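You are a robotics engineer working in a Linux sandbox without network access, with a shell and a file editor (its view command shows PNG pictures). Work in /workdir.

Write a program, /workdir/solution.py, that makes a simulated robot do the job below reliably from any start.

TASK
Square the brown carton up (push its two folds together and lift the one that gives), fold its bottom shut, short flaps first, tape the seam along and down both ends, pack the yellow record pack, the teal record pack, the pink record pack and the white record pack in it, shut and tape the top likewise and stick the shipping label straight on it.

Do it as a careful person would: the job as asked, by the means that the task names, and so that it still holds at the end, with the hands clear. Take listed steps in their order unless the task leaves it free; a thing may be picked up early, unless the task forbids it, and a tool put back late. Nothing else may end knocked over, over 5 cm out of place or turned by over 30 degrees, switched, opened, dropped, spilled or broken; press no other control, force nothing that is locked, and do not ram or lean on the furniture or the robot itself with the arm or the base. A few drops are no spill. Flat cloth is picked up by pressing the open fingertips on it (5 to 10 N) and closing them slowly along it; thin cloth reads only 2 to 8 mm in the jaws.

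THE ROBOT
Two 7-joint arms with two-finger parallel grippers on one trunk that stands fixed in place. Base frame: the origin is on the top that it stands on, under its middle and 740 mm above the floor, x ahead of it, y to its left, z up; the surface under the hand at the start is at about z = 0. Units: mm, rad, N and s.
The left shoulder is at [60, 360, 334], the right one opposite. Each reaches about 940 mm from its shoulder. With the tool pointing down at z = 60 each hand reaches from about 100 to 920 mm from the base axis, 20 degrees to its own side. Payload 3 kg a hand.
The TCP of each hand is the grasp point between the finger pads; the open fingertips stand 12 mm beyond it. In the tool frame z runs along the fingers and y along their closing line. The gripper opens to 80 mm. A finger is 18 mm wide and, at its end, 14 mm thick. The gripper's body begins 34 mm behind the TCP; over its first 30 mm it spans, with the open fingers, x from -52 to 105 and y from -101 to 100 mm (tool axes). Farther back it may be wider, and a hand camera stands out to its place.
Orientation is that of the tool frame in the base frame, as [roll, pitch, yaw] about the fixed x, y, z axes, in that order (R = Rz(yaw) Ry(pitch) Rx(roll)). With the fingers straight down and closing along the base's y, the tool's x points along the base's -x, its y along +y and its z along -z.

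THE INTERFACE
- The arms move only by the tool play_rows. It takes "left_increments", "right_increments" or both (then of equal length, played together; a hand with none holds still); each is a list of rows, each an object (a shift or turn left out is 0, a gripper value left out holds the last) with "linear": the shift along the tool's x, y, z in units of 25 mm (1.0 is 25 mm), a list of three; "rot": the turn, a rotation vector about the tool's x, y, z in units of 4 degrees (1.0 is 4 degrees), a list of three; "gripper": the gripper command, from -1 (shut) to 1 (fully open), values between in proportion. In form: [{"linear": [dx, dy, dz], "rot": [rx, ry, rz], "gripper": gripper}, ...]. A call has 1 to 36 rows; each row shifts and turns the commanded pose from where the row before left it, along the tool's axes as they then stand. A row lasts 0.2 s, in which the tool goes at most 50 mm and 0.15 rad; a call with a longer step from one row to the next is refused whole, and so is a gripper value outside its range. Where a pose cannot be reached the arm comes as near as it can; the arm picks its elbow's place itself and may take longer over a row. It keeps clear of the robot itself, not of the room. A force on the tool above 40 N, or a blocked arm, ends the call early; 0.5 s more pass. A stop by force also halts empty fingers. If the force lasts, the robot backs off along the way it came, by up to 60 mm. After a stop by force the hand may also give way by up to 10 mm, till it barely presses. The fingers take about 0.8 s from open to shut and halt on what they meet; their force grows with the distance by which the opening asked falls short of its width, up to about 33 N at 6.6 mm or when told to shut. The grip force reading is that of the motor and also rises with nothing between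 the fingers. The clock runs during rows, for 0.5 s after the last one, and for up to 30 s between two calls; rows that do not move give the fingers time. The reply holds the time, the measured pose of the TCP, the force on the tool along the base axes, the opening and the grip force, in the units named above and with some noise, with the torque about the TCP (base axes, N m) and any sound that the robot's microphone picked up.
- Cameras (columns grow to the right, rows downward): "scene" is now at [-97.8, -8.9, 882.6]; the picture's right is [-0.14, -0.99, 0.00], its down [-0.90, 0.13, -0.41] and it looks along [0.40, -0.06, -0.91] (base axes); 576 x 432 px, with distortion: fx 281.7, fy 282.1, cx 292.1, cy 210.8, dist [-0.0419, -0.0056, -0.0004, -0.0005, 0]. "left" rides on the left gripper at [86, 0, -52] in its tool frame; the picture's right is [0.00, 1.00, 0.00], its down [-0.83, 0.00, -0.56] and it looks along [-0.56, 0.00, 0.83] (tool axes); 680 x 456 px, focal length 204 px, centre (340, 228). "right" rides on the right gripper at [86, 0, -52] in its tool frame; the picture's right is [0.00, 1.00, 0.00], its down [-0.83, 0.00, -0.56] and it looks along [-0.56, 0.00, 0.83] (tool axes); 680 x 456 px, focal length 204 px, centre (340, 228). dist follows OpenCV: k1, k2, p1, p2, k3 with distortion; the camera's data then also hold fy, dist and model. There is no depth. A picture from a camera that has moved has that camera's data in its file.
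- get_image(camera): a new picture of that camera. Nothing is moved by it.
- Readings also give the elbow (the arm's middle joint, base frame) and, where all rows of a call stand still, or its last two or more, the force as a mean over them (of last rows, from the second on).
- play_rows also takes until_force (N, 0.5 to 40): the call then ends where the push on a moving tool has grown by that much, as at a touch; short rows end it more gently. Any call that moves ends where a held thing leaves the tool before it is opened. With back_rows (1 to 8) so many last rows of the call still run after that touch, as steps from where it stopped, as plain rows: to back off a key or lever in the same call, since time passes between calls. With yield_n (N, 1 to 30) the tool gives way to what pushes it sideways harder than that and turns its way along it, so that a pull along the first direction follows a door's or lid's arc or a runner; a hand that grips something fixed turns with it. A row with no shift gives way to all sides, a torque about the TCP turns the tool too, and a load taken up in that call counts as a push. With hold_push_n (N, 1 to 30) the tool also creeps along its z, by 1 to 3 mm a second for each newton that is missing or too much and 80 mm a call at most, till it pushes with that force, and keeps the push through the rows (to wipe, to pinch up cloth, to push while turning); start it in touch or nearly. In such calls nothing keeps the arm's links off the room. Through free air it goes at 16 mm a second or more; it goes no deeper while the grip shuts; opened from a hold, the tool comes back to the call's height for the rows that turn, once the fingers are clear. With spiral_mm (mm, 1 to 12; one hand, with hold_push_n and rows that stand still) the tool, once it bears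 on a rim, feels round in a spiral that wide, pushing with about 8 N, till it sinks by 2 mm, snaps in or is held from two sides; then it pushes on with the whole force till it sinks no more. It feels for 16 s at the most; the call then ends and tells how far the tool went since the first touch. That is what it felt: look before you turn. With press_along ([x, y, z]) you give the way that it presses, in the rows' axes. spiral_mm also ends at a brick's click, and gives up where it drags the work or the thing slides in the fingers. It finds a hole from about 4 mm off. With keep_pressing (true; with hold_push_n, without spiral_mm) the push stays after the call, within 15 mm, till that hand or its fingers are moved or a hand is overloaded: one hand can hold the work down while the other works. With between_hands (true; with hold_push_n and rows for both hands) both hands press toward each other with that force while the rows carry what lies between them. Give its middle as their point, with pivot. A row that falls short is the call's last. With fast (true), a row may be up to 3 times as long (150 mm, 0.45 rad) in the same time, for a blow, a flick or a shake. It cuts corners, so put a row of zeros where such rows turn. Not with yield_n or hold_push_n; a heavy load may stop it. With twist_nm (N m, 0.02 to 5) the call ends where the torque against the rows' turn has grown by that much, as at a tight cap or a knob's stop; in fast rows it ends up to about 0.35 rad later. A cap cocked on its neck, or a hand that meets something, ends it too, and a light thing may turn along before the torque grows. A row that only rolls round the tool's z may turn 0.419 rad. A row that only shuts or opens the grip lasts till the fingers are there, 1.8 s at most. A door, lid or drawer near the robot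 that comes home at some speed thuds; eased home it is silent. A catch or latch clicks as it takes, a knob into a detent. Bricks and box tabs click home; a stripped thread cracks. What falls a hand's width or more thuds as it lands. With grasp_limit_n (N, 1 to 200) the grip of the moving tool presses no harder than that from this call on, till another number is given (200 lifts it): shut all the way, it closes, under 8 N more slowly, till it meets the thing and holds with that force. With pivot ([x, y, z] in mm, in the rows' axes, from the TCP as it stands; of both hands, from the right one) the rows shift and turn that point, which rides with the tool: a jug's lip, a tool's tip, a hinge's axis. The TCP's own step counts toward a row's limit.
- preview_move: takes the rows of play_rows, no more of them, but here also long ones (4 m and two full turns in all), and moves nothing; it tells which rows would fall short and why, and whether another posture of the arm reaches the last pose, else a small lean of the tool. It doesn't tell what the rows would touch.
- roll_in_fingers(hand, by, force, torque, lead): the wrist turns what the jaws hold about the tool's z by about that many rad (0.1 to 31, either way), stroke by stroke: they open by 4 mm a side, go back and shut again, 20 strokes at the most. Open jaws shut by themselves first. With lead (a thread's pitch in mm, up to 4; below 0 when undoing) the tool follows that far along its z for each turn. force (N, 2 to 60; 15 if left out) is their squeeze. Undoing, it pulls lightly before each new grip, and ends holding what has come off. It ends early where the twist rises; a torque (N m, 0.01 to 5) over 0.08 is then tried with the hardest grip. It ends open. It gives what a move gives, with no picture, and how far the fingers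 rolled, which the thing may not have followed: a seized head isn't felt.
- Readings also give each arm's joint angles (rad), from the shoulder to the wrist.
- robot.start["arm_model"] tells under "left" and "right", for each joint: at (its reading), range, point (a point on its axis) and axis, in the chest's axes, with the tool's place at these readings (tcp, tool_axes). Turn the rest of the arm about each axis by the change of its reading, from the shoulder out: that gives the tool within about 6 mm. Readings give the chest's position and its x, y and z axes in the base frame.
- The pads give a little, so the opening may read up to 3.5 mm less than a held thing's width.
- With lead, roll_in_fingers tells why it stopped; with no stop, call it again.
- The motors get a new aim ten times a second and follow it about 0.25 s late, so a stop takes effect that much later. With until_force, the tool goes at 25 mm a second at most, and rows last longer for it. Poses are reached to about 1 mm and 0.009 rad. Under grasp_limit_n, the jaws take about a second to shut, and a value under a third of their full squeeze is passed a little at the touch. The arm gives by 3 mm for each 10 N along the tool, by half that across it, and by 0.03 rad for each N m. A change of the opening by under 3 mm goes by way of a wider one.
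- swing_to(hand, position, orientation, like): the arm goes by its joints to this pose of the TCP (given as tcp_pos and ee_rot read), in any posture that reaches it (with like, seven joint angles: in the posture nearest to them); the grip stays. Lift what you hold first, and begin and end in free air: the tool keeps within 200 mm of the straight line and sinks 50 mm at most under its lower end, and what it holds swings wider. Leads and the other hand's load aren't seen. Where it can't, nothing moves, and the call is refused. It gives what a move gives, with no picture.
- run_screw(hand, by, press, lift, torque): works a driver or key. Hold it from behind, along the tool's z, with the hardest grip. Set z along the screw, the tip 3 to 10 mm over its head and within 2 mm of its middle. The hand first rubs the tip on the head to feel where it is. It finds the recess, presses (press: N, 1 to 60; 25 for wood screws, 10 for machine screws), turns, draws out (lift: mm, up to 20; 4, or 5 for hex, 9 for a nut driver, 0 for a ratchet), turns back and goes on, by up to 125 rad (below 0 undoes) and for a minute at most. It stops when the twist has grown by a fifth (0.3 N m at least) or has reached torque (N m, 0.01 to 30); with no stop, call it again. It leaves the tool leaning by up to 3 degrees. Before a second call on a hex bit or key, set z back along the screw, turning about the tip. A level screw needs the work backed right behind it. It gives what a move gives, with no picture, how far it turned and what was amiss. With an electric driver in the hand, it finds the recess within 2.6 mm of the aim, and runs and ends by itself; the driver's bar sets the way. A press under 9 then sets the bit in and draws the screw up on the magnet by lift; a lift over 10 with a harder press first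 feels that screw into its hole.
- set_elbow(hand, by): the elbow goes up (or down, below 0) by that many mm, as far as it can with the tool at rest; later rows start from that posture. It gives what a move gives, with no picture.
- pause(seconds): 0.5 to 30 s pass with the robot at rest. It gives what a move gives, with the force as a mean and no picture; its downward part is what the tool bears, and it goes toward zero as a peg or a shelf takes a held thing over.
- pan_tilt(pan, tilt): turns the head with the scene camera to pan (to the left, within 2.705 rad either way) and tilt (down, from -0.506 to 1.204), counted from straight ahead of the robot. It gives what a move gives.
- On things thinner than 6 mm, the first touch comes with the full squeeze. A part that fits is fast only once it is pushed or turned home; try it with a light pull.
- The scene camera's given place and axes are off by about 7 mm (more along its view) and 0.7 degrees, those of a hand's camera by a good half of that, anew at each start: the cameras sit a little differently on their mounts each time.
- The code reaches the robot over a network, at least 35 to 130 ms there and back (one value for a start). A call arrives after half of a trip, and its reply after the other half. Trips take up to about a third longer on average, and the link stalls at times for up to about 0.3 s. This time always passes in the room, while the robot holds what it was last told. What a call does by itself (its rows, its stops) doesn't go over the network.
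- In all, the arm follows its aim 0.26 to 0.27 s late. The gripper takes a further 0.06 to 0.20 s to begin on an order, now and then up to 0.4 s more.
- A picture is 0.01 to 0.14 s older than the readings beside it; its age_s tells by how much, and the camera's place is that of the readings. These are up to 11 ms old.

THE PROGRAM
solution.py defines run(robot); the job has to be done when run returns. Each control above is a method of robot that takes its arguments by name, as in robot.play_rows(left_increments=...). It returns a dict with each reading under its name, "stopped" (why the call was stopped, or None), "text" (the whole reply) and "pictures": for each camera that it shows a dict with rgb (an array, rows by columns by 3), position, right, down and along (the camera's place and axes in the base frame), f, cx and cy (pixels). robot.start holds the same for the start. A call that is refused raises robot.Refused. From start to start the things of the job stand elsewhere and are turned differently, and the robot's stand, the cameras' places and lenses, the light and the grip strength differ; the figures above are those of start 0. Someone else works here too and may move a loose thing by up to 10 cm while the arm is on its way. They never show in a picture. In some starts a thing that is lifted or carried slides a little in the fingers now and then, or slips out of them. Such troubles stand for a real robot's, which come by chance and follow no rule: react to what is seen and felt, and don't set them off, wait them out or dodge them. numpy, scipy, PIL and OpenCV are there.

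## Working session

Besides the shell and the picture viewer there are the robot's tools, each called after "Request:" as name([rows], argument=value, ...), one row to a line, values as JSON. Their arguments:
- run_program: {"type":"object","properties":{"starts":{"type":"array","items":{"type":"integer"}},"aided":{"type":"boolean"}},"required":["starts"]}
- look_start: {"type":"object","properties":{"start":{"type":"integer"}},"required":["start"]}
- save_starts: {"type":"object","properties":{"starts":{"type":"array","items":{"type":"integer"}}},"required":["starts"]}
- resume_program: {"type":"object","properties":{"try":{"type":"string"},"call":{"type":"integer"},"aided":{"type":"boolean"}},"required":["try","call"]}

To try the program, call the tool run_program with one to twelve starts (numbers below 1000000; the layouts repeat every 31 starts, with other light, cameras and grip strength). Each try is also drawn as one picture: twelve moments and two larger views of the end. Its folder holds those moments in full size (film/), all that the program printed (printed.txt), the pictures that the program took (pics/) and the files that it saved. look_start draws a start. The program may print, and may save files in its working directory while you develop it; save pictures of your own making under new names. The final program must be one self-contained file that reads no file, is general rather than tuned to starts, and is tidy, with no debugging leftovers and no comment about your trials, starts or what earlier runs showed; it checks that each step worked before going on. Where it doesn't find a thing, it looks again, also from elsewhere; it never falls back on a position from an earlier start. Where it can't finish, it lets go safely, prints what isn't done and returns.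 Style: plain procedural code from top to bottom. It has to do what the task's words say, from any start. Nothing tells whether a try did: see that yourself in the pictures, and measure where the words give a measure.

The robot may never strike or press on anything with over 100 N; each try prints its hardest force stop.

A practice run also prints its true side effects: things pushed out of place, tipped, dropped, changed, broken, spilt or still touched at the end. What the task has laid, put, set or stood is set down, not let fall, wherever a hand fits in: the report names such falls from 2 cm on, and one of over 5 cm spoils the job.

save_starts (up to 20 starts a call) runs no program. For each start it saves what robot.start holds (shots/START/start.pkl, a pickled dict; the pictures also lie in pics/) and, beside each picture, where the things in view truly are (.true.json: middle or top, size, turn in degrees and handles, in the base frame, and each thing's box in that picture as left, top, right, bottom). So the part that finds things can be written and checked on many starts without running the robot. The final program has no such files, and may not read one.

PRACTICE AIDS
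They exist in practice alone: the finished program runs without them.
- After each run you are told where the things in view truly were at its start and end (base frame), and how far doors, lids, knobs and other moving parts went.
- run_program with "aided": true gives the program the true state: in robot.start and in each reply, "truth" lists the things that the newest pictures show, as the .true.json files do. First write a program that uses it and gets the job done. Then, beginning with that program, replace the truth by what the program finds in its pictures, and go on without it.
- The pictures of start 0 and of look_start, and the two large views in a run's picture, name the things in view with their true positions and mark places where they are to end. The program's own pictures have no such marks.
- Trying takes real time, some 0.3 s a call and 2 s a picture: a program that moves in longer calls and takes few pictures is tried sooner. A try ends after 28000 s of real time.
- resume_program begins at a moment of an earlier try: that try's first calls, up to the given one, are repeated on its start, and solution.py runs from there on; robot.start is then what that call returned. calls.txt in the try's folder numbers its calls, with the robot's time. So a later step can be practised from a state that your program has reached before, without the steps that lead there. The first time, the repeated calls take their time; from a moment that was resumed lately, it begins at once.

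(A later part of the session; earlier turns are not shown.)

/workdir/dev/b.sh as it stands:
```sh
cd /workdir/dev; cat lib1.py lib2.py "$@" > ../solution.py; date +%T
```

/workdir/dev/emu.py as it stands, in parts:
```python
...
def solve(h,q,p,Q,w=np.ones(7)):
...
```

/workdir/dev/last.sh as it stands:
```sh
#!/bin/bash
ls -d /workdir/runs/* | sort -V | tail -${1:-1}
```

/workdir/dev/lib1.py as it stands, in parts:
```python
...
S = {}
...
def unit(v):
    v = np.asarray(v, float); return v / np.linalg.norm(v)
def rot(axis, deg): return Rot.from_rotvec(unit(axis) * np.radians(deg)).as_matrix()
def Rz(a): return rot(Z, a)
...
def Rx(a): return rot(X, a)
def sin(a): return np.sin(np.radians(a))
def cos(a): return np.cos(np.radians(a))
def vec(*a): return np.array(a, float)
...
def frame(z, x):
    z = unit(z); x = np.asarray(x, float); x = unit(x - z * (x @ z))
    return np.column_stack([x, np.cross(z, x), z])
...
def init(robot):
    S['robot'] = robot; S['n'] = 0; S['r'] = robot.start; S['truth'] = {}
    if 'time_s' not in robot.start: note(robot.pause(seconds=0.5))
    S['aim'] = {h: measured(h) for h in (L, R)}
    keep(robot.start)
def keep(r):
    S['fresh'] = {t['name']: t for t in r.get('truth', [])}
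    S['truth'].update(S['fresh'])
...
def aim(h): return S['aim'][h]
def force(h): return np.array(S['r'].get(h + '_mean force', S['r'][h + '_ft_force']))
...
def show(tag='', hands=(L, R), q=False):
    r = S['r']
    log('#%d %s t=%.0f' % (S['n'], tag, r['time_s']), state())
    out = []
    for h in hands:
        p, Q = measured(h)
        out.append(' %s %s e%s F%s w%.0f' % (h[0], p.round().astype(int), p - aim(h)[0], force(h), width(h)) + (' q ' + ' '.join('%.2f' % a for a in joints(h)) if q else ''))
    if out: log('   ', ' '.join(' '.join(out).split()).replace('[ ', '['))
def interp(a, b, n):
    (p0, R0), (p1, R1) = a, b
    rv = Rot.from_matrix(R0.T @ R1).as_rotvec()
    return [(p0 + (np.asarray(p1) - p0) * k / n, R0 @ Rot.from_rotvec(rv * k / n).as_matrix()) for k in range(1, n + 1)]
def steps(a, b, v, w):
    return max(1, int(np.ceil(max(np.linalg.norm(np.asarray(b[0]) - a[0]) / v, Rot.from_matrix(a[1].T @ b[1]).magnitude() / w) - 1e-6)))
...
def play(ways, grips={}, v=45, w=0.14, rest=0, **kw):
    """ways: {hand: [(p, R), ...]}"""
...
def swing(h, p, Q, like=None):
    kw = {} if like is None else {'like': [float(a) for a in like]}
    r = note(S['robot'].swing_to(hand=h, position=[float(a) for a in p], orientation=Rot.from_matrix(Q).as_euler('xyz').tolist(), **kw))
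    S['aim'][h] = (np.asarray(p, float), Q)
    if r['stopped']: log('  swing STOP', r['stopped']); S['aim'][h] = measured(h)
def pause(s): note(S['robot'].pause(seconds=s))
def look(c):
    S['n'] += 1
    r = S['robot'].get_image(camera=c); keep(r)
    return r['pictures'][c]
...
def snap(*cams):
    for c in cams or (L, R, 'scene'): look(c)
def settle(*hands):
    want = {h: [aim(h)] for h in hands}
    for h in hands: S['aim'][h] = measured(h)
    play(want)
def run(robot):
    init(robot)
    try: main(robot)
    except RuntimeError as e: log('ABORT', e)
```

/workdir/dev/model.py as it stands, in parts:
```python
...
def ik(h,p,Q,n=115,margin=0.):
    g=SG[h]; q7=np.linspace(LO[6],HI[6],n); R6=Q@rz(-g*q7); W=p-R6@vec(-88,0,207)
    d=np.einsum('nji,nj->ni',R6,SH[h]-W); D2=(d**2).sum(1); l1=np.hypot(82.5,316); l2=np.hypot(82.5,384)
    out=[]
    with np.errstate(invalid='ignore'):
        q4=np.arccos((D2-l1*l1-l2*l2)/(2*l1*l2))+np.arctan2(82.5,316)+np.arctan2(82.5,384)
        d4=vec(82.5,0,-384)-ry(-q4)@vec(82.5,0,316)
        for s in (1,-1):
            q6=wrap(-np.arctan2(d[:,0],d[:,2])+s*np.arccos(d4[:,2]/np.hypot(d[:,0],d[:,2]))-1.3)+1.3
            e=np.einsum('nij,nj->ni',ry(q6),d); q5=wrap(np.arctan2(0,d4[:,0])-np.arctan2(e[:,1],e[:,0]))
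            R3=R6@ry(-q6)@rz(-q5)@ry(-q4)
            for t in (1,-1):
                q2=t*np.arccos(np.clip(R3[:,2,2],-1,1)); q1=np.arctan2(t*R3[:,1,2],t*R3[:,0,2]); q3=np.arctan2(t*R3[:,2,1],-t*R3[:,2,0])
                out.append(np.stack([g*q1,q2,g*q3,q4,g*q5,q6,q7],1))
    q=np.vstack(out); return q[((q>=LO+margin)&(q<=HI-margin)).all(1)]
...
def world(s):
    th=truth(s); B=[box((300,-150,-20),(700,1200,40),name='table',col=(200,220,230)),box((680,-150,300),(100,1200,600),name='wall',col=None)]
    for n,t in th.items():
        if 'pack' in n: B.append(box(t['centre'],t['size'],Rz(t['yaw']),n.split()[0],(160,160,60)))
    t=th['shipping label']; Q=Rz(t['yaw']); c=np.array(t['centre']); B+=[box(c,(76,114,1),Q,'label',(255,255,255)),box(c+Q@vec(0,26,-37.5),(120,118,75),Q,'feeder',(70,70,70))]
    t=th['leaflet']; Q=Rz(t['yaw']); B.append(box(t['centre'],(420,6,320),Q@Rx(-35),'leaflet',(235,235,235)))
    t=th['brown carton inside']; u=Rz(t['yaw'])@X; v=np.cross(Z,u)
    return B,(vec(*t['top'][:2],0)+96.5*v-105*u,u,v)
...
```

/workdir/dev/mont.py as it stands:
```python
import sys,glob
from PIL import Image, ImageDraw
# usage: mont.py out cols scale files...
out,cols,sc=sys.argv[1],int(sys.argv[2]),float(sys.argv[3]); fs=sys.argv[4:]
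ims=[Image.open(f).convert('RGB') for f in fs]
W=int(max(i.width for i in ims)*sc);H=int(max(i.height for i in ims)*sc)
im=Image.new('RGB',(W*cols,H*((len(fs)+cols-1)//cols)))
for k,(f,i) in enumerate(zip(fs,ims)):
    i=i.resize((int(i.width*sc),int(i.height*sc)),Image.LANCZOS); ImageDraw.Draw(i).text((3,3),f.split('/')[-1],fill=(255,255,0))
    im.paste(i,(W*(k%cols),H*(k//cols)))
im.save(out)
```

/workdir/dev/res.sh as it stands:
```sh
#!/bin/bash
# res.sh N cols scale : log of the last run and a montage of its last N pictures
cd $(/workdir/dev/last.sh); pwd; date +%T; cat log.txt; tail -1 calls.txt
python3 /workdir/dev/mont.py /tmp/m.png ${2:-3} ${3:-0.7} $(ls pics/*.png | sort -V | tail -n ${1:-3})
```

```bash
cd /workdir/dev
cat > lib2.py <<'E'
LO = np.array([-2.862,-1.728,-2.862,0.105,-2.862,-0.576,-3.648]); HI = np.array([2.862,1.728,2.862,3.037,2.862,3.124,2.077])
SH = {L: vec(60,360,334), R: vec(60,-360,334)}; SG = {L: -1, R: 1}
def rz(a):
    a=np.asarray(a,float);c,s=np.cos(a),np.sin(a);o=np.zeros_like(a);return np.stack([c,-s,o,s,c,o,o,o,o+1],-1).reshape(a.shape+(3,3))
def ry(a):
    a=np.asarray(a,float);c,s=np.cos(a),np.sin(a);o=np.zeros_like(a);return np.stack([c,o,s,o,o+1,o,-s,o,c],-1).reshape(a.shape+(3,3))
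def chain(h, q):
    """origins (...,7,3) and axes (...,7,3,3) of the seven links; the last is the tool"""
    q = np.asarray(q, float); M = []; m = np.eye(3)
    for k in range(7):
        m = m @ (ry(q[..., k]) if k % 2 else rz(SG[h] * q[..., k])); M.append(m)
    E = SH[h] + M[2] @ vec(82.5, 0, 316); W = E + M[3] @ vec(-82.5, 0, 384); s = SH[h] + 0 * E
    return np.stack([s, s, s, E, W, W, W + M[5] @ vec(-88, 0, 207)], -2), np.stack(M, -3)
def wrap(a): return (a+np.pi)%(2*np.pi)-np.pi
def ik(h,p,Q,n=115,margin=0.):
    g=SG[h]; q7=np.linspace(LO[6],HI[6],n); R6=Q@rz(-g*q7); W=p-R6@vec(-88,0,207)
    d=np.einsum('nji,nj->ni',R6,SH[h]-W); D2=(d**2).sum(1); l1=np.hypot(82.5,316); l2=np.hypot(82.5,384)
    out=[]
    with np.errstate(invalid='ignore'):
        q4=np.arccos((D2-l1*l1-l2*l2)/(2*l1*l2))+np.arctan2(82.5,316)+np.arctan2(82.5,384)
        d4=vec(82.5,0,-384)-ry(-q4)@vec(82.5,0,316)
        for s in (1,-1):
            q6=wrap(-np.arctan2(d[:,0],d[:,2])+s*np.arccos(d4[:,2]/np.hypot(d[:,0],d[:,2]))-1.3)+1.3
            e=np.einsum('nij,nj->ni',ry(q6),d); q5=wrap(np.arctan2(0,d4[:,0])-np.arctan2(e[:,1],e[:,0]))
            R3=R6@ry(-q6)@rz(-q5)@ry(-q4)
            for t in (1,-1):
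                q2=t*np.arccos(np.clip(R3[:,2,2],-1,1)); q1=np.arctan2(t*R3[:,1,2],t*R3[:,0,2]); q3=np.arctan2(t*R3[:,2,1],-t*R3[:,2,0])
                out.append(np.stack([g*q1,q2,g*q3,q4,g*q5,q6,q7],1))
    q=np.vstack(out); return q[((q>=LO+margin)&(q<=HI-margin)).all(1)]
def follow(h, q, p, Q):
    for _ in range(3):
        O, M = chain(h, q)
        axes = np.where(np.arange(7)[:, None] % 2, M[..., 1], SG[h] * M[..., 2])
        J = np.concatenate([np.cross(axes, O[:, 6:] - O) / 1000, axes], -1)
        e = np.hstack([(p - O[:, 6]) / 1000, np.cross(M[:, 6], Q, axis=-2).sum(-1) / 2])
        q = q + (J @ np.linalg.solve(J.swapaxes(1, 2) @ J + 1e-5 * np.eye(6), e[..., None]))[..., 0]
    return q
def seg(link, a, b, r, n): return [(link, *p, r) for p in np.linspace(a, b, n)]
def body(w=80):
    s = seg(6, (0, w/2+7, 3), (0, w/2+16, -30), 9, 3) + seg(6, (0, -w/2-7, 3), (0, -w/2-16, -30), 9, 3)
    s += seg(6, (0,-82,-54), (0,82,-54), 21, 7) + seg(6, (0,-80,-90), (0,80,-90), 22, 5) + [(6,0,0,-85,32), (6,-36,0,-65,21), (6,93,0,-66,20), (6,60,0,-87,8), (6,-45,45,-138,24)]
    s += seg(6, (0,0,-135), (0,0,-255), 46, 4)
    s += seg(4, (0,-5,0), (0,75,0), 50, 3) + seg(4, (0,85,-50), (0,60,-160), 32, 3) + seg(4, (0,0,-200), (0,0,-310), 56, 3)
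    s += seg(3, (0,-55,0), (0,55,0), 58, 3) + seg(2, (0,0,250), (0,0,90), 58, 3) + seg(0, (0,-65,0), (0,65,0), 60, 3) + seg(0, (0,0,-100), (0,0,-300), 62, 4)
    return np.array(s)
NF, NH, NW = 6, 27, 30
def balls(h, q, w=80):
    O, M = chain(h, q); b = body(w); k = b[:, 0].astype(int)
    return O[..., k, :] + (M[..., k, :, :] @ b[:, 1:4, None])[..., 0], b[:, 4]
def box(c, size, Q=np.eye(3), name='', col=(120,160,200)): return dict(c=np.array(c,float), h=np.array(size,float)/2, Q=Q, name=name, col=col)
def gap(c, r, b):
    d = np.abs((c - b['c']) @ b['Q']) - b['h']
    return np.linalg.norm(np.maximum(d, 0), axis=-1) + np.minimum(d.max(-1), 0) - r
def apart(c, r, c2, r2): return (np.linalg.norm(c[..., :, None, :] - c2[..., None, :, :], axis=-1) - r[:, None] - r2).min((-1, -2))
def dense(way):
    out = [way[0]]
    for b in way[1:]: out += interp(out[-1], b, steps(out[-1], b, 25, .12))
    return out
def trace(h, q, way):
    out = [np.atleast_2d(q)]
    for p, Q in dense(way)[1:]: out.append(follow(h, out[-1], p, Q))
    return np.array(out)
POST = [box((0, 0, 450), (80, 80, 900), name='post', col=(60,60,60)), box((20, 0, 60), (150, 110, 120), name='foot', col=(60,60,60))]
def room():
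    B = POST + [box((300,-150,-20),(900,1400,40),name='table',col=(200,220,230))]
    for n, t in S['truth'].items():
        if 'pack' in n: B.append(box(t['centre'], t['size'], Rz(t['yaw']), n.split()[0], (160,160,60)))
    t = S['truth']['shipping label']; Q = Rz(t['yaw']); B.append(box(t['centre'] + Q @ vec(0,26,-37.5), (120,118,75), Q, 'feeder', (70,70,70)))
    t = S['truth']['leaflet']; Q = Rz(t['yaw']); B += [box(t['centre'], (420,6,320), Q @ Rx(-35), 'leaflet', (235,235,235)), box(t['centre'] + Q @ vec(0, 155, 300), (2000, 100, 1500), Q, 'wall', None)]
    return B
def rate(h, T, boxes):
    lim = np.minimum(T - LO, HI - T).min((0, 2)); c, r = balls(h, T)
    env = np.min([gap(c[..., NH:-4, :], r[NH:-4], b).min((0, 2)) for b in boxes], 0)
    own = apart(c[..., :NW, :], r[:NW], c[..., -10:, :], r[-10:]).min(0)
    inward = (SG[h] * (chain(h, T)[0][..., 3, 1] - SH[h][1])).max(0)
    return lim, env, own, inward
def choose(h, way, boxes=(), near=None, say=True):
    qs = ik(h, *way[0], n=230, margin=.02); keep = []
    for q in qs:
        if all(np.abs(q - k).max() > .12 for k in keep): keep.append(q)
    if not keep: raise RuntimeError('no posture')
    T = trace(h, np.array(keep), way); lim, env, own, inward = rate(h, T, room() + list(boxes))
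    near = vec(0, 0, 0, 2.3, 0, 1.2, -.8) if near is None else near
    cost = np.exp(-np.maximum(lim, -1) / .04) + np.exp(-env / 12) + np.exp(-own / 12) + .02 * np.linalg.norm(T[0] - near, axis=1) + (np.maximum(inward - 60, 0) / 250) ** 2
    k = np.argmin(cost)
    if say: log('   choose', h, 'lim %.2f env %.0f own %.0f in %.0f' % (lim[k], env[k], own[k], inward[k]), ' '.join('%.2f' % a for a in T[0, k]), '->', ' '.join('%.2f' % a for a in T[-1, k]))
    return T[:, k]
def hop(h, way, boxes=()): swing(h, *way[0], choose(h, way, boxes)[0])
E
cat > off.py <<'E'
import json, sys
exec(open('/workdir/dev/lib1.py').read()); exec(open('/workdir/dev/lib2.py').read())
log = print
from model import draw as _draw
def load(s):
    S['truth'] = {t['name']: t for c in ['scene','left','right'] for t in json.load(open(f'/workdir/shots/{s%31}/pics/000_{c}.true.json'))['things']}
def views(items, out='/tmp/m.png', vs=((0, 90), (20, 25), (180, 15)), sc=.42):
    rows = []
    for qs, boxes in items:
        sp = [np.column_stack(balls(h, q)) for h, q in qs.items()]
        rows.append(np.hstack([_draw(sp, [b for b in boxes if b['name'] != 'post'], az, el, c=(250, -50, 250), sc=sc, size=(500, 380)) for az, el in vs]))
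    cv2.imwrite(out, np.vstack(rows))
E
python3 - <<'E'
exec(open('/workdir/dev/off.py').read())
import time
load(25)
for n in list(S['truth']):
    if 'pack' in n: del S['truth'][n]
u=-Y;v=X;tip = vec(-9, 0, 11.5)
def QL(lean, fw): return rot(u, -fw) @ frame(-Z * cos(lean) + u * sin(lean), -u)
def QR(lean, fw): return rot(u, -fw) @ frame(-Z * cos(lean) - u * sin(lean), u)
def pose(a, c, la, lc, fw=0): return {L: [(a - QL(la, fw) @ tip, QL(la, fw))], R: [(c - QR(lc, fw) @ tip, QR(lc, fw))]}
a0=vec(308,190,4);c0=vec(295,-200,6)
def at(tau, s, lean, fw):
        near = np.interp(tau, [0, 5, 25, 45, 90], [0, 0, 45, 100, 240])
        d = (near + 265 * (cos(tau) - 1)) * v + 265 * sin(tau) * Z + np.interp(tau, [0, 5, 50, 90], [0, 60, 60, 0]) * u
        return pose(a0 + d + s * u, c0 + d - s * u, lean, lean, fw)
K=((0,0,4,6),(5, 0, 4, 15), (25, 0, 15, 25), (45, 0, 30, 30), (65, 0, 45, 35), (90, 0, 50, 40), (90, 57, 65, 40), (90, 90, 75, 35), (90, 120, 80, 35), (90, 150, 80, 35),(90, 57, 65, 40),(90, -10, 50, 40))
for h in (L,R):
    t=time.time(); T=choose(h,[at(*k)[h][0] for k in K]); print(time.time()-t, T[:,3].round(2).tolist())
E
```

```text
   choose left lim -0.01 env 166 own 34 in 82 0.23 0.30 0.40 2.91 0.60 0.01 -1.55 -> 0.09 -0.51 -0.13 2.88 0.82 1.48 -1.63
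0.13110661506652832 [2.91, 2.87, 2.82, 2.77, 2.76, 2.75, 2.73, 2.71, 2.71, 2.71, 2.71, 2.74, 2.77, 2.79, 2.82, 2.86, 2.88, 2.92, 2.95, 2.98, 3.02, 3.04, 3.04, 3.04, 3.02, 2.99, 3.01, 3.01, 3.0, 2.99, 2.96, 2.92, 2.88]
   choose right lim -0.06 env 155 own 79 in 69 0.21 0.29 0.46 2.93 0.79 -0.01 -1.70 -> 0.10 -0.57 -0.18 2.92 0.77 1.49 -1.61
0.10064578056335449 [2.93, 2.95, 2.97, 2.97, 2.96, 2.93, 2.9, 2.86, 2.85, 2.83, 2.81, 2.81, 2.82, 2.83, 2.86, 2.89, 2.92, 2.96, 3.0, 3.03, 3.07, 3.09, 3.09, 3.09, 3.07, 3.05, 3.06, 3.06, 3.05, 3.03, 3.0, 2.96, 2.92]
```

```bash
cd /workdir/dev; cat > e9.py <<'E'
def main(robot):
    look('scene')
    t = S['truth']['brown carton']; u = Rz(t['yaw']) @ X; v = np.cross(Z, u); A = vec(*t['centre'][:2], 0) - 105 * u
    def QL(lean, fw): return rot(u, -fw) @ frame(-Z * cos(lean) + u * sin(lean), -u)
    def QR(lean, fw): return rot(u, -fw) @ frame(-Z * cos(lean) - u * sin(lean), u)
    off = 70 * v; tip = vec(-9, 0, 11.5)
    def pose(a, c, la, lc, fw=0): return {L: [(a - QL(la, fw) @ tip, QL(la, fw))], R: [(c - QR(lc, fw) @ tip, QR(lc, fw))]}
    def at(tau, s, lean, fw):
        near = np.interp(tau, [0, 5, 25, 45, 90], [0, 0, 45, 100, 235])
        d = (near + 265 * (cos(tau) - 1)) * v + 265 * sin(tau) * Z + np.interp(tau, [0, 5, 50, 90], [0, 60, 60, 0]) * u
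        return pose(a0 + d + s * u, c0 + d - s * u, lean, lean, fw)
    K = ((0, 0, 4, 6), (5, 0, 4, 15), (25, 0, 15, 25), (45, 0, 30, 35), (65, 0, 40, 45), (90, 0, 45, 55), (90, 3, 45, 55), (90, 5, 45, 55), (90, 6.5, 45, 55), (90, 7.5, 45, 55), (90, 20, 45, 55), (90, 57, 58, 55), (90, 90, 68, 55), (90, 125, 75, 55),
              (90, 115, 75, 55), (90, 100, 70, 55), (90, 85, 65, 55), (90, 70, 60, 55), (90, 55, 55, 55), (90, 40, 50, 55), (90, 25, 50, 55), (90, 10, 45, 55), (90, -10, 45, 55))
    a0, c0 = A + off + 5 * Z, A + off + 390 * u + 6 * Z
    w = pose(A - 15 * u + off - 30 * v + 60 * Z, A + 405 * u + off - 30 * v + 60 * Z, 0, 0, 20)
    play({h: [(aim(h)[0] + 50 * Z, aim(h)[1])] for h in (L, R)}, {L: 0, R: 0})
    for h in (L, R): hop(h, w[h] + [at(*k)[h][0] for k in K])
    show(q=True)
    play(pose(A - 12 * u + off + 20 * Z, A + 402 * u + off + 20 * Z, 4, 4, 6), v=10, w=.05); show(q=True)
    settle(L, R)
    play(pose(A - 8 * u + off + 4.5 * Z, A + 398 * u + off + 6 * Z, 4, 4, 6), v=3, rest=3); show(q=True)
    play({L: [(aim(L)[0] + 20 * u, aim(L)[1])], R: [(aim(R)[0] - 20 * u, aim(R)[1])]}, until_force=5, v=1.5); show()
    play({L: [(aim(L)[0] + 3.5 * u, aim(L)[1])], R: [(aim(R)[0] - 3.5 * u, aim(R)[1])]}, rest=3); show()
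    a0 = aim(L)[0] + aim(L)[1] @ tip; c0 = aim(R)[0] + aim(R)[1] @ tip
    last = K[0]
    for k in K[1:]:
        w = [at(*x) for x in np.linspace(last, k, 8)[1:]]; last = k
        play({L: [a[L][0] for a in w], R: [a[R][0] for a in w]}, rest=5); show(k, q=k[1] in (0, 125))
        if k[:2] in ((90, 0), (90, 57), (90, 125)): look('scene')
        if k[0] > 40 and S['truth']['brown carton']['centre'][2] < 20: break
    pause(10); show()
    snap()
E
./b.sh e9.py
```

```text
13:24:42
```

Request:
resume_program(try="012_start25", call=63, aided=true)

```text
start 25: the program crashed; ended at 116 s after 2 calls; force stops 0; side effects: none; picture: runs/021_start25/film.png
truly, at the start (base frame, mm): yellow record pack middle [139.0, 155.0, 92.0], turned -88.0 degrees; brown carton inside top [117.0, -90.0, 94.0], turned -90.0 degrees; teal record pack middle [219.0, 159.0, 92.0], turned -91.0 degrees; pink record pack middle [299.0, 155.0, 92.0], turned -90.0 degrees; white record pack middle [379.0, 159.0, 92.0], turned -92.0 degrees; shipping label middle [324.0, -470.0, 75.0], turned -90.0 degrees; leaflet middle [540.0, -180.0, 133.0], turned -90.0 degrees; brown carton back top flap middle [363.0, -270.0, 12.0], turned to 0.0 degrees (shut 90.0, open 0.0); brown carton front top flap middle [363.0, -90.0, 2.0], turned to 0.0 degrees (shut 90.0, open 0.0); brown carton left top flap middle [359.0, -75.0, 9.0], turned to 0.0 degrees (shut 90.0, open 0.0); label feeder middle [350.0, -470.0, 38.0], turned -90.0 degrees; brown carton back wall middle [214.0, -270.0, 12.0], turned to 178.0 degrees (shut 90.0, open 0.0)
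truly, at the end (base frame, mm): brown carton middle [235.0, 87.0, 2.0], turned -92.0 degrees; yellow record pack middle [503.0, 198.0, 92.0], turned 180.0 degrees; brown carton inside top [138.0, 91.0, 94.0], turned -92.0 degrees; teal record pack middle [500.0, 264.0, 92.0], turned 180.0 degrees; pink record pack middle [502.0, 323.0, 92.0], turned 0.0 degrees; white record pack middle [500.0, 384.0, 92.0], turned 0.0 degrees; shipping label middle [324.0, -470.0, 75.0], turned -90.0 degrees; brown carton left wall middle [236.0, 102.0, 9.0], turned to 2.0 degrees (shut 90.0, open 0.0); brown carton right wall middle [228.0, -108.0, 5.0], turned to 2.0 degrees (shut 90.0, open 0.0); brown carton back wall middle [228.0, -93.0, 12.0], turned to 178.0 degrees (shut 90.0, open 0.0); brown carton left top flap middle [380.0, 97.0, 9.0], turned to -0.0 degrees (shut 90.0, open 0.0); brown carton right top flap middle [373.0, -113.0, 5.0], turned to -0.0 degrees (shut 90.0, open 0.0); brown carton back top flap middle [377.0, -98.0, 12.0], turned to 0.0 degrees (shut 90.0, open 0.0); brown carton front top flap middle [384.0, 82.0, 2.0], turned to 0.1 degrees (shut 90.0, open 0.0); brown carton left bottom flap middle [91.0, 108.0, 9.0], turned to 0.0 degrees (shut 90.0, open 0.0); brown carton right bottom flap middle [83.0, -102.0, 5.0], turned to -0.0 degrees (shut 90.0, open 0.0)
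truly, parts that move: brown carton back top flap turns from 90 (shut) to 0 (open) degrees: 0 at the start, 0 to 0 on the way, 0 at the end; brown carton front top flap turns from 90 (shut) to 0 (open) degrees: 0 at the start, 0 to 0.1 on the way, 0.1 at the end; brown carton left top flap turns from 90 (shut) to 0 (open) degrees: 0 at the start, 0 to 0 on the way, -0 at the end; brown carton back wall turns from 90 (shut) to 0 (open) degrees: 178 at the start, 178 to 178 on the way, 178 at the end; brown carton left wall turns from 90 (shut) to 0 (open) degrees: 2 at the start, 2 to 2 on the way, 2 at the end; brown carton right wall turns from 90 (shut) to 0 (open) degrees: 2 at the start, 2 to 2 on the way, 2 at the end; brown carton right top flap turns from 90 (shut) to 0 (open) degrees: -0 at the start, -0 to -0 on the way, -0 at the end; brown carton left bottom flap turns from 90 (shut) to 0 (open) degrees: 0 at the start, 0 to 0 on the way, 0 at the end
Traceback (most recent call last):
  File "solution.py", line 131, in run
    try: main(robot)
         ~~~~^^^^^^^
  File "solution.py", line 237, in main
    for h in (L, R): hop(h, w[h] + [at(*k)[h][0] for k in K])
                     ~~~^^^^^^^^^^^^^^^^^^^^^^^^^^^^^^^^^^^^^
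  File "solution.py", line 220, in hop
    def hop(h, way, boxes=()): swing(h, *way[0], choose(h, way, boxes)[0])
                                                 ~~~~~~^^^^^^^^^^^^^^^
  File "solution.py", line 214, in choose
    T = trace(h, np.array(keep), way); lim, env, own, inward = rate(h, T, room() + list(boxes))
                                                                          ~~~~^^
  File "solution.py", line 201, in room
    t = S['truth']['leaflet']; Q = Rz(t['yaw']); B += [box(t['centre'], (420,6,320), Q @ Rx(-35), 'leaflet', (235,235,235)), box(t['centre'] + Q @ vec(0, 155, 300), (2000, 100, 1500), Q, 'wall', None)]
        ~~~~~~~~~~^^^^^^^^^^^
KeyError: 'leaflet'
```

```bash
cd /workdir/dev; ./res.sh 6 3 0.7
```

```text
/workdir/runs/021_start25
13:25:09
65 116.2 s play_rowscat: log.txt: No such file or directory
```

```bash
cd /workdir/dev; python3 - <<'E'
s=open('lib1.py').read()
s=s.replace("S['truth'] = {}\n","S['truth'] = {'leaflet': dict(centre=[540,-180,133], yaw=-90), 'shipping label': dict(centre=[324,-470,75], yaw=-90)}\n")
s=s.replace("    except RuntimeError as e: log('ABORT', e)","    except RuntimeError as e: log('ABORT', e)\n    except Exception:\n        import traceback; log(traceback.format_exc()[-900:])")
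open('lib1.py','w').write(s)
E
./b.sh e9.py
```

```text
13:25:17
```

Request:
resume_program(try="012_start25", call=63, aided=true)

```text
start 25: the program ran to its end; ended at 173 s after 29 calls; force stops 0; side effects: ds carton right bottom is still touched; picture: runs/022_start25/film.png
truly, at the start (base frame, mm): yellow record pack middle [139.0, 155.0, 92.0], turned -88.0 degrees; brown carton inside top [117.0, -90.0, 94.0], turned -90.0 degrees; teal record pack middle [219.0, 159.0, 92.0], turned -91.0 degrees; pink record pack middle [299.0, 155.0, 92.0], turned -90.0 degrees; white record pack middle [379.0, 159.0, 92.0], turned -92.0 degrees; shipping label middle [324.0, -470.0, 75.0], turned -90.0 degrees; leaflet middle [540.0, -180.0, 133.0], turned -90.0 degrees; brown carton back top flap middle [363.0, -270.0, 12.0], turned to 0.0 degrees (shut 90.0, open 0.0); brown carton front top flap middle [363.0, -90.0, 2.0], turned to 0.0 degrees (shut 90.0, open 0.0); brown carton left top flap middle [359.0, -75.0, 9.0], turned to 0.0 degrees (shut 90.0, open 0.0); label feeder middle [350.0, -470.0, 38.0], turned -90.0 degrees; brown carton back wall middle [214.0, -270.0, 12.0], turned to 178.0 degrees (shut 90.0, open 0.0)
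truly, at the end (base frame, mm): yellow record pack middle [516.0, 195.0, 92.0], turned -180.0 degrees; brown carton inside top [205.0, 117.0, 161.0], turned -115.0 degrees; teal record pack middle [500.0, 264.0, 92.0], turned 180.0 degrees; pink record pack middle [502.0, 323.0, 92.0], turned 0.0 degrees; white record pack middle [500.0, 384.0, 92.0], turned 0.0 degrees; shipping label middle [324.0, -470.0, 75.0], turned -90.0 degrees; brown carton left wall middle [277.0, 100.0, 54.0], turned to 2.0 degrees (shut 90.0, open 0.0); brown carton back wall middle [195.0, -77.0, 57.0], turned to 178.0 degrees (shut 90.0, open 0.0); brown carton left bottom flap middle [151.0, 160.0, 91.0], turned to -0.7 degrees (shut 90.0, open 0.0); brown carton front bottom flap middle [139.0, 148.0, 86.0], turned to 0.6 degrees (shut 90.0, open 0.0); brown carton back top flap middle [325.0, -139.0, 21.0], turned to -1.1 degrees (shut 90.0, open 0.0); brown carton back bottom flap middle [65.0, -16.0, 96.0], turned to -1.8 degrees (shut 90.0, open 0.0); brown carton left top flap middle [404.0, 40.0, 19.0], turned to -1.7 degrees (shut 90.0, open 0.0); brown carton front top flap middle [400.0, 25.0, 12.0], turned to 2.1 degrees (shut 90.0, open 0.0); leaflet middle [544.0, -181.0, 133.0], turned -91.0 degrees
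truly, parts that move: brown carton back top flap turns from 90 (shut) to 0 (open) degrees: 0 at the start, -1.1 to 0.8 on the way, -1.1 at the end; brown carton front top flap turns from 90 (shut) to 0 (open) degrees: 0 at the start, -0.6 to 2.1 on the way, 2.1 at the end; brown carton left top flap turns from 90 (shut) to 0 (open) degrees: 0 at the start, -1.7 to 0 on the way, -1.7 at the end; brown carton back wall turns from 90 (shut) to 0 (open) degrees: 178 at the start, 175.6 to 178 on the way, 178 at the end; brown carton left wall turns from 90 (shut) to 0 (open) degrees: 2 at the start, 2 to 4.4 on the way, 2 at the end; brown carton right wall turns from 90 (shut) to 0 (open) degrees: 2 at the start, 2 to 4.4 on the way, 2 at the end; brown carton right top flap turns from 90 (shut) to 0 (open) degrees: -0 at the start, -0.5 to 1.4 on the way, 1.4 at the end; brown carton left bottom flap turns from 90 (shut) to 0 (open) degrees: 0 at the start, -1.3 to 0 on the way, -0.7 at the end
```

```bash
cd /workdir/dev; ./res.sh 6 3 0.7
```

```text
/workdir/runs/022_start25
13:26:50
   choose left lim 0.04 env 88 own 4 in 154 -1.03 -0.08 1.61 2.91 0.47 0.59 -1.47 -> -2.20 0.57 2.18 2.79 0.49 1.41 -1.22
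   choose right lim -0.02 env 162 own 87 in 91 0.55 -0.04 -0.01 2.97 0.37 0.54 -1.35 -> 0.31 -0.45 -0.38 2.84 0.69 1.57 -1.40
#4  t=122 carton [235  87   2] y-92 t0 bB=0 bT=0 bw=178 fT=0 lB=0 lT=0 lw=2 rB=0 rT=0 rw=2
    l [283 214 71] e[-0. 0. 0.3] F[-0.5 -0.9 0. ] w0 q -0.98 -0.04 1.54 2.91 0.41 0.58 -1.43 r [268 -223 71] e[-0.4 0.4 -0.1] F[0.2 0.4 0.1] w0 q 0.50 -0.04 0.04 2.97 0.37 0.54 -1.35
#5  t=124 carton [235  87   2] y-92 t0 bT=0 bw=178 fT=0 lB=0 lT=0 lw=2 rB=0 rT=0 rw=2
    l [310 211 32] e[-0.1 -0.4 0.8] F[-1.3 -0.5 0.9] w0 q -1.61 -0.31 2.40 2.84 1.31 0.34 -2.10 r [296 -222 31] e[0.8 -0. 0.2] F[1. 1.2 1. ] w0 q 0.50 0.19 0.20 2.93 1.04 0.10 -1.87
#7  t=127 carton [235  87   2] y-92 t0 bT=0 bw=178 fT=0 lB=0 lT=0 lw=2 rB=0 rT=0 rw=2
    l [310 209 15] e[-0.2 1.7 -0.1] F[0.1 -0.4 0.1] w0 q -1.65 -0.40 2.45 2.80 1.42 0.38 -2.17 r [294 -219 17] e[-1.3 -0.8 0. ] F[0.2 0.1 -0.1] w0 q 0.44 0.28 0.29 2.88 1.19 0.05 -1.99
#8  t=129 carton [235  88   2] y-92 t0 bB=0 bT=0 bw=178 fT=0 lB=0 lT=0 lw=2 rB=0 rT=0 rw=2
    l [310 200 14] e[-0.1 0.1 -1. ] F[0.7 -0.4 1. ] w0 r [294 -209 16] e[-1.7 0.1 -0.5] F[0.4 -0.4 0.2] w0
#9  t=131 carton [235  88   2] y-92 t0 bT=0 bw=178 fT=0 lB=0 lT=0 lw=2 rB=0 rT=0 rw=2
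    l [310 200 14] e[0.2 3.6 -1.1] F[0.9 10.2 1.3] w0 r [294 -209 16] e[-1.7 -2.8 -0.7] F[-0.5 -10.4 0.6] w0
#10 (5, 0, 4, 15) t=134 carton [232  27  19] y-92 t5 bT=0 bw=178 fT=0 lB=0 lT=0 lw=2 rB=0 rT=0 rw=2
    l [308 139 37] e[-0.4 3.1 -1.3] F[0.4 11.3 -0.7] w0 q -1.50 -0.36 2.32 2.71 1.02 0.58 -1.73 r [293 -269 39] e[-1.8 -3.1 -0.8] F[-0.4 -11.7 -0.8] w0 q 0.50 0.10 -0.07 2.97 0.59 0.33 -1.69
#11 (25, 0, 15, 25) t=137 carton [262  26  87] y-92 t26 bT=1 bw=178 fT=0 lT=0 lw=2 rB=0 rT=-0 rw=2
    l [332 140 123] e[1.5 3.2 -1.7] F[0.5 11.9 -0.9] w0 q -1.50 0.00 2.03 2.69 0.60 0.82 -1.51 r [314 -271 126] e[-2.3 -2.4 -0.1] F[-1. -11.9 -0.6] w0 q 0.37 -0.18 -0.21 2.88 0.41 0.85 -1.64
#12 (45, 0, 30, 35) t=140 carton [268  25 160] y-92 t30 bB=0 bT=1 bw=178 fT=0 lB=0 lT=0 lw=2 rB=0 rT=-0 rw=2
    l [335 142 196] e[2.6 3. -0.9] F[1. 11.8 -0.7] w0 q -1.67 0.31 2.02 2.68 0.51 1.01 -1.38 r [317 -273 199] e[-0.8 -2.8 0.8] F[-1. -11.7 -0.5] w0 q 0.30 -0.29 -0.33 2.79 0.48 1.24 -1.66
#13 (65, 0, 40, 45) t=143 carton [255  47 212] y-92 t31 bB=0 bT=1 bw=178 fT=0 lB=0 lT=0 lw=2 rB=0 rT=-0 rw=2
    l [320 165 246] e[2.8 2.4 -1.1] F[0.7 14. -1.5] w0 q -1.85 0.51 2.05 2.71 0.48 1.17 -1.25 r [304 -252 249] e[1. -3.7 0.3] F[-0.8 -13.7 -0.5] w0 q 0.29 -0.35 -0.37 2.76 0.60 1.46 -1.55
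#14 (90, 0, 45, 55) t=146 carton [223  85 233] y-92 t36 bB=0 bT=1 bw=178 fT=0 lB=0 lT=0 lw=2 rB=0 rT=-0 rw=2
    l [283 204 270] e[2.1 2.1 -0.4] F[0.5 14.7 -1.6] w0 q -2.07 0.66 2.07 2.80 0.44 1.33 -1.12 r [266 -214 272] e[-0.3 -4.2 0.4] F[-0.7 -14.6 -0.3] w0 q 0.31 -0.44 -0.34 2.84 0.72 1.56 -1.40
#16 (90, 3, 45, 55) t=149 carton [226  85 231] y-92 t38 bT=1 bw=178 fT=0 lB=0 lT=0 lw=2 rB=0 rT=-0 rw=2
    l [285 204 270] e[4.2 5.2 -1. ] F[1.4 24.3 -1.6] w0 r [267 -212 272] e[0.7 -5.6 0.3] F[-1.6 -24.4 -0.2] w0
  #17 {'heard': 'thud'}
#17 (90, 5, 45, 55) t=152 carton [240  49  75] y-122 t44 bB=0 bT=-1 bw=176 fB=1 fT=-1 lB=-1 lT=-0 lw=4 rT=1 rw=4
    l [281 196 271] e[0.9 -1.1 0.2] F[-0.1 0.1 0.1] w0 r [266 -203 272] e[-0.1 1.1 -0.5] F[-0.1 0.1 -0.6] w0
#18 (90, 6.5, 45, 55) t=155 carton [268  87  48] y-115 t15 bB=-2 bT=-1 bw=178 fB=1 lB=-1 lT=-2 lw=2 rB=2 rT=1 rw=2
    l [281 194 270] e[1.1 -1.7 -0.5] F[0.2 -0.1 0.1] w0 r [266 -202 272] e[-0.7 1.3 0.4] F[-0.2 0.1 -0.1] w0
#19 (90, 7.5, 45, 55) t=158 carton [268  87  48] y-115 t15 bB=-2 bT=-1 bw=178 fB=1 lB=-1 lT=-2 lw=2 rB=2 rT=1 rw=2
    l [281 193 270] e[0.8 -1.5 -0.9] F[-0.3 0.1 -0.1] w0 r [266 -201 273] e[-0.5 1.3 0.6] F[0.1 -0.1 0.1] w0
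#20 (90, 20, 45, 55) t=161 carton [268  87  48] y-115 t15 bB=-2 bT=-1 bw=178 fB=1 lB=-1 lT=-2 lw=2 rB=2 rT=1 rw=2
    l [280 180 270] e[0.5 -2.3 -0.7] F[0.1 -0. 0.1] w0 r [266 -187 272] e[-0.3 2.2 -0.4] F[-0.1 0. -0.2] w0
#21 (90, 57, 58, 55) t=164 carton [269  87  48] y-115 t15 bB=-2 bT=-1 bw=178 fB=1 lB=-1 lT=-2 lw=2 rB=2 rT=1 rw=2
    l [277 143 268] e[1.2 -2.1 -0.8] F[-0. -0.1 -0. ] w0 r [265 -150 269] e[-0.5 2.5 -0.9] F[-0.1 0.1 0.3] w0
#23 (90, 90, 68, 55) t=167 carton [269  87  48] y-115 t15 bB=-2 bT=-1 bw=178 fB=1 lB=-1 lw=2 rB=2 rT=1 rw=2
    l [274 110 266] e[1. -1.4 -0.8] F[0.1 0. -0.1] w0 r [264 -117 268] e[-0.6 2. -1.1] F[0.1 -0.1 0.1] w0
#24 (90, 125, 75, 55) t=170 carton [269  87  47] y-115 t15 bB=-2 bT=-1 bw=178 fB=1 lB=-1 lw=2 rB=2 rT=1 rw=2
    l [270 74 265] e[0.4 -2.4 -1. ] F[-0.2 0.1 0.1] w0 q -1.64 0.84 1.99 2.99 1.26 0.67 -1.52 r [265 -80 267] e[0.9 2.8 -0.6] F[0.2 -0.2 0.1] w0 q 0.97 -0.54 -0.59 3.03 1.57 1.05 -1.62
  #26 {'right hand out of reach, approached as far as the arm can': 'row 4 (row 4: joint 4 at its end (1 is at the shoulder); short by 4.0 mm and 0.0 rad)'}
#26 SHORT t=172 carton [269  87  47] y-115 t15 bB=-2 bT=-1 bw=178 fB=1 lB=-1 lw=2 rB=2 rT=1 rw=2
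    l [272 79 266] e[0. 0. 0.] F[-0.5 0. -0.4] w0 q -1.67 0.84 2.00 3.00 1.24 0.69 -1.50 r [267 -84 267] e[0. 0. 0.] F[0.5 -0.2 0.7] w0 q 0.89 -0.51 -0.52 3.03 1.57 1.11 -1.61
ABORT short
92 172.5 s get_image
```

```bash
cd /workdir/dev; cat > e8.py <<'E'
def main(robot):
    (a, Ql), (c, Qr) = aim(L), aim(R); u = unit((c - a) * [1, 1, 0])
    def to(s, d, **kw):
        play({L: [(a + s * u + d, Ql)], R: [(c - s * u + d, Qr)]}, rest=6, v=6); show(s, **kw)
    to(10, vec(-10, 0, 70)); to(20, vec(-40, 0, 100)); look('scene')
    d = vec(-50, 0, 90)
    for s in (40, 60, 80, 100, 90, 80, 70, 60, 50, 40, 30, 20, 10, 0, -10, -20, -30, -45):
        to(s, d)
        if s == 100: look('scene')
        if abs(force(L)[1] - force(R)[1]) < .4: break
    pause(20); show()
    snap()
E
./b.sh e8.py
```

```text
13:27:03
```

Request:
resume_program(try="018_start25", call=78, aided=true)

```text
start 25: the program ran to its end; ended at 154 s after 4 calls; force stops 0; side effects: ds carton is still touched; ds carton right is still touched; ds carton back is still touched; ds carton left is still touched; picture: runs/023_start25/film.png
truly, at the start (base frame, mm): yellow record pack middle [139.0, 155.0, 92.0], turned -88.0 degrees; brown carton inside top [117.0, -90.0, 94.0], turned -90.0 degrees; teal record pack middle [219.0, 159.0, 92.0], turned -91.0 degrees; pink record pack middle [299.0, 155.0, 92.0], turned -90.0 degrees; white record pack middle [379.0, 159.0, 92.0], turned -92.0 degrees; shipping label middle [324.0, -470.0, 75.0], turned -90.0 degrees; leaflet middle [540.0, -180.0, 133.0], turned -90.0 degrees; brown carton back top flap middle [363.0, -270.0, 12.0], turned to 0.0 degrees (shut 90.0, open 0.0); brown carton front top flap middle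 [363.0, -90.0, 2.0], turned to 0.0 degrees (shut 90.0, open 0.0); brown carton left top flap middle [359.0, -75.0, 9.0], turned to 0.0 degrees (shut 90.0, open 0.0); label feeder middle [350.0, -470.0, 38.0], turned -90.0 degrees; brown carton back wall middle [214.0, -270.0, 12.0], turned to 178.0 degrees (shut 90.0, open 0.0)
truly, at the end (base frame, mm): brown carton middle [305.0, 56.0, 127.0], turned -76.0 degrees; yellow record pack middle [534.0, 210.0, 92.0], turned 172.0 degrees; pink record pack middle [502.0, 323.0, 92.0], turned 0.0 degrees; white record pack middle [500.0, 384.0, 92.0], turned 0.0 degrees; shipping label middle [324.0, -470.0, 75.0], turned -90.0 degrees; brown carton left top flap middle [393.0, 78.0, 302.0], turned to -0.0 degrees (shut 90.0, open 0.0); brown carton right top flap middle [435.0, -94.0, 183.0], turned to -0.0 degrees (shut 90.0, open 0.0); brown carton left wall middle [258.0, 81.0, 250.0], turned to 84.6 degrees (shut 90.0, open 0.0); brown carton back top flap middle [392.0, -69.0, 308.0], turned to 0.0 degrees (shut 90.0, open 0.0); brown carton right wall middle [300.0, -91.0, 130.0], turned to 84.6 degrees (shut 90.0, open 0.0); brown carton front top flap middle [444.0, 52.0, 181.0], turned to 0.3 degrees (shut 90.0, open 0.0); brown carton back wall middle [253.0, -66.0, 254.0], turned to 95.4 degrees (shut 90.0, open 0.0); leaflet middle [540.0, -180.0, 133.0], turned -90.0 degrees; brown carton left bottom flap middle [122.0, 84.0, 198.0], turned to -0.3 degrees (shut 90.0, open 0.0); brown carton right bottom flap middle [165.0, -88.0, 78.0], turned to 0.4 degrees (shut 90.0, open 0.0); brown carton back bottom flap middle [114.0, -63.0, 200.0], turned to 0.0 degrees (shut 90.0, open 0.0)
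truly, parts that move: brown carton back top flap turns from 90 (shut) to 0 (open) degrees: 0 at the start, 0 to 0 on the way, 0 at the end; brown carton front top flap turns from 90 (shut) to 0 (open) degrees: 0 at the start, 0 to 0.3 on the way, 0.3 at the end; brown carton left top flap turns from 90 (shut) to 0 (open) degrees: 0 at the start, 0 to 0 on the way, -0 at the end; brown carton back wall turns from 90 (shut) to 0 (open) degrees: 178 at the start, 95.4 to 178 on the way, 95.4 at the end; brown carton right top flap turns from 90 (shut) to 0 (open) degrees: -0 at the start, -0 to -0 on the way, -0 at the end; brown carton left wall turns from 90 (shut) to 0 (open) degrees: 2.4 at the start, 2.4 to 84.6 on the way, 84.6 at the end; brown carton right wall turns from 90 (shut) to 0 (open) degrees: 2.4 at the start, 2.4 to 84.6 on the way, 84.6 at the end; brown carton left bottom flap turns from 90 (shut) to 0 (open) degrees: -0.1 at the start, -0.3 to -0.1 on the way, -0.3 at the end
```

```bash
cd /workdir/dev; ./res.sh 5 3 0.7
```

```text
/workdir/runs/023_start25
13:28:10
  #1 {'left hand out of reach, approached as far as the arm can': 'row 6 (row 6: joint 5, 6 at its end (1 is at the shoulder); short by 8.0 mm and 0.017 rad)', 'right hand out of reach, approached as far as the arm can': 'row 6 (row 6: joint 5, 6 at its end (1 is at the shoulder); short by 7.0 mm and 0.0 rad)'}
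#1 SHORT t=154 carton [305  56 127] y-76 t42 bT=0 bw=95 fT=0 lB=-0 lT=0 lw=85 rT=0 rw=85
    l [359 153 222] e[0. 0. 0.] F[-0.7 3.2 0. ] w0 q -1.13 0.43 1.44 2.40 -2.86 -0.57 1.62 r [350 -168 230] e[0. 0. 0.] F[-0.5 -2.9 -0.6] w0 q -1.30 0.44 1.58 2.46 -2.87 -0.57 1.68
ABORT short
82 154.2 s get_image
```

```bash
cd /workdir/dev; python3 - <<'E'
exec(open('/workdir/dev/off.py').read())
np.set_printoptions(precision=2)
u=-Y
def QL(lean, fw): return rot(u, -fw) @ frame(-Z * cos(lean) + u * sin(lean), -u)
q=vec(-1.13,0.43,1.44,2.40,-2.86,-0.57,1.62); O,M=chain(L,q)
for lean,fw in ((45,0),(45,-10),(45,-20),(30,0),(30,-10),(30,-20)):
    Q=QL(lean,fw); T=trace(L,q,[(O[6],M[6]),(O[6],Q),(vec(320,140,280),Q),(vec(320,60,280),Q),(vec(320,200,280),Q)])[:,0]
    print(lean,fw,T[3:].min(0),T[3:].max(0))
E
```

```text
45 0 [-1.72  0.49  1.58  2.47 -2.85 -0.64  1.5 ] [-1.24  0.63  1.86  2.58 -2.64 -0.44  1.6 ]
45 -10 [-1.84  0.52  1.58  2.54 -2.91 -0.53  1.41] [-1.37  0.69  1.99  2.65 -2.67 -0.3   1.54]
45 -20 [-1.95  0.55  1.67  2.58 -2.97 -0.41  1.35] [-1.43  0.76  2.1   2.73 -2.7  -0.16  1.48]
30 0 [-1.81  0.15  1.94  2.35 -2.98 -0.71  1.69] [-1.47  0.46  2.13  2.52 -2.62 -0.63  1.81]
30 -10 [-2.02  0.23  2.03  2.42 -3.   -0.58  1.62] [-1.65  0.51  2.44  2.6  -2.76 -0.44  1.86]
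30 -20 [-2.22  0.28  1.89  2.5  -2.96 -0.46  1.55] [-1.56  0.57  2.84  2.7  -2.78 -0.24  1.85]
```

```bash
cd /workdir/dev; cat > e8.py <<'E'
def main(robot):
    tip = vec(-9, 0, 11.5)
    (a, Ql), (c, Qr) = aim(L), aim(R); u = unit((c - a) * [1, 1, 0]); a = a + Ql @ tip; c = c + Qr @ tip
    Ql = rot(u, 6) @ frame(-Z + u, -u); Qr = rot(u, 6) @ frame(-Z - u, u)
    def to(s, d, **kw):
        play({L: [(a + s * u + d - Ql @ tip, Ql)], R: [(c - s * u + d - Qr @ tip, Qr)]}, rest=6, v=6, w=.04); show(s, **kw)
    to(5, vec(0, 0, 0), q=True); to(10, vec(-10, 0, 60), q=True); to(20, vec(-40, 0, 85), q=True); look('scene')
    d = vec(-50, 0, 85)
    for s in (40, 60, 80, 100, 90, 80, 70, 60, 50, 40, 30, 20, 10, 0, -10, -20, -30, -45):
        to(s, d)
        if s == 100: look('scene')
        if abs(force(L)[1] - force(R)[1]) < .4: break
    pause(20); show()
    snap()
E
./b.sh e8.py
```

```text
13:28:25
```

Request:
resume_program(try="018_start25", call=78, aided=true)

```text
start 25: the program ran to its end; ended at 172 s after 11 calls; force stops 1, the hardest at 49 N; side effects: ds carton right is still touched; ds carton back is still touched; ds carton left is still touched; picture: runs/024_start25/film.png
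truly, at the start (base frame, mm): yellow record pack middle [139.0, 155.0, 92.0], turned -88.0 degrees; brown carton inside top [117.0, -90.0, 94.0], turned -90.0 degrees; teal record pack middle [219.0, 159.0, 92.0], turned -91.0 degrees; pink record pack middle [299.0, 155.0, 92.0], turned -90.0 degrees; white record pack middle [379.0, 159.0, 92.0], turned -92.0 degrees; shipping label middle [324.0, -470.0, 75.0], turned -90.0 degrees; leaflet middle [540.0, -180.0, 133.0], turned -90.0 degrees; brown carton back top flap middle [363.0, -270.0, 12.0], turned to 0.0 degrees (shut 90.0, open 0.0); brown carton front top flap middle [363.0, -90.0, 2.0], turned to 0.0 degrees (shut 90.0, open 0.0); brown carton left top flap middle [359.0, -75.0, 9.0], turned to 0.0 degrees (shut 90.0, open 0.0); label feeder middle [350.0, -470.0, 38.0], turned -90.0 degrees; brown carton back wall middle [214.0, -270.0, 12.0], turned to 178.0 degrees (shut 90.0, open 0.0)
truly, at the end (base frame, mm): brown carton middle [278.0, 5.0, 156.0], turned -60.0 degrees; yellow record pack middle [534.0, 210.0, 92.0], turned 172.0 degrees; brown carton inside top [167.0, -69.0, 165.0], turned -60.0 degrees; teal record pack middle [503.0, 266.0, 92.0], turned 179.0 degrees; pink record pack middle [502.0, 323.0, 92.0], turned 0.0 degrees; white record pack middle [500.0, 384.0, 92.0], turned 0.0 degrees; shipping label middle [324.0, -470.0, 75.0], turned -90.0 degrees; brown carton left top flap middle [333.0, 58.0, 376.0], turned to -0.0 degrees (shut 90.0, open 0.0); brown carton right top flap middle [407.0, -72.0, 224.0], turned to -0.0 degrees (shut 90.0, open 0.0); brown carton left wall middle [203.0, 57.0, 313.0], turned to 135.0 degrees (shut 90.0, open 0.0); brown carton back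 top flap middle [335.0, -21.0, 383.0], turned to 0.0 degrees (shut 90.0, open 0.0); brown carton right wall middle [276.0, -74.0, 162.0], turned to 135.0 degrees (shut 90.0, open 0.0); brown carton back wall middle [201.0, -22.0, 319.0], turned to 45.0 degrees (shut 90.0, open 0.0); brown carton front top flap middle [412.0, 6.0, 221.0], turned to 1.2 degrees (shut 90.0, open 0.0); brown carton left bottom flap middle [72.0, 56.0, 251.0], turned to -0.2 degrees (shut 90.0, open 0.0); brown carton right bottom flap middle [145.0, -75.0, 100.0], turned to 0.3 degrees (shut 90.0, open 0.0)
truly, parts that move: brown carton back top flap turns from 90 (shut) to 0 (open) degrees: 0 at the start, 0 to 0 on the way, 0 at the end; brown carton front top flap turns from 90 (shut) to 0 (open) degrees: 0 at the start, 0 to 2.6 on the way, 1.2 at the end; brown carton left top flap turns from 90 (shut) to 0 (open) degrees: 0 at the start, 0 to 0 on the way, -0 at the end; brown carton back wall turns from 90 (shut) to 0 (open) degrees: 178 at the start, 45 to 178 on the way, 45 at the end; brown carton right top flap turns from 90 (shut) to 0 (open) degrees: -0 at the start, -0 to -0 on the way, -0 at the end; brown carton left wall turns from 90 (shut) to 0 (open) degrees: 78.6 at the start, 78.6 to 135.1 on the way, 135 at the end; brown carton right wall turns from 90 (shut) to 0 (open) degrees: 78.6 at the start, 78.6 to 135 on the way, 135 at the end; brown carton left bottom flap turns from 90 (shut) to 0 (open) degrees: -0.3 at the start, -0.3 to -0.2 on the way, -0.2 at the end
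```

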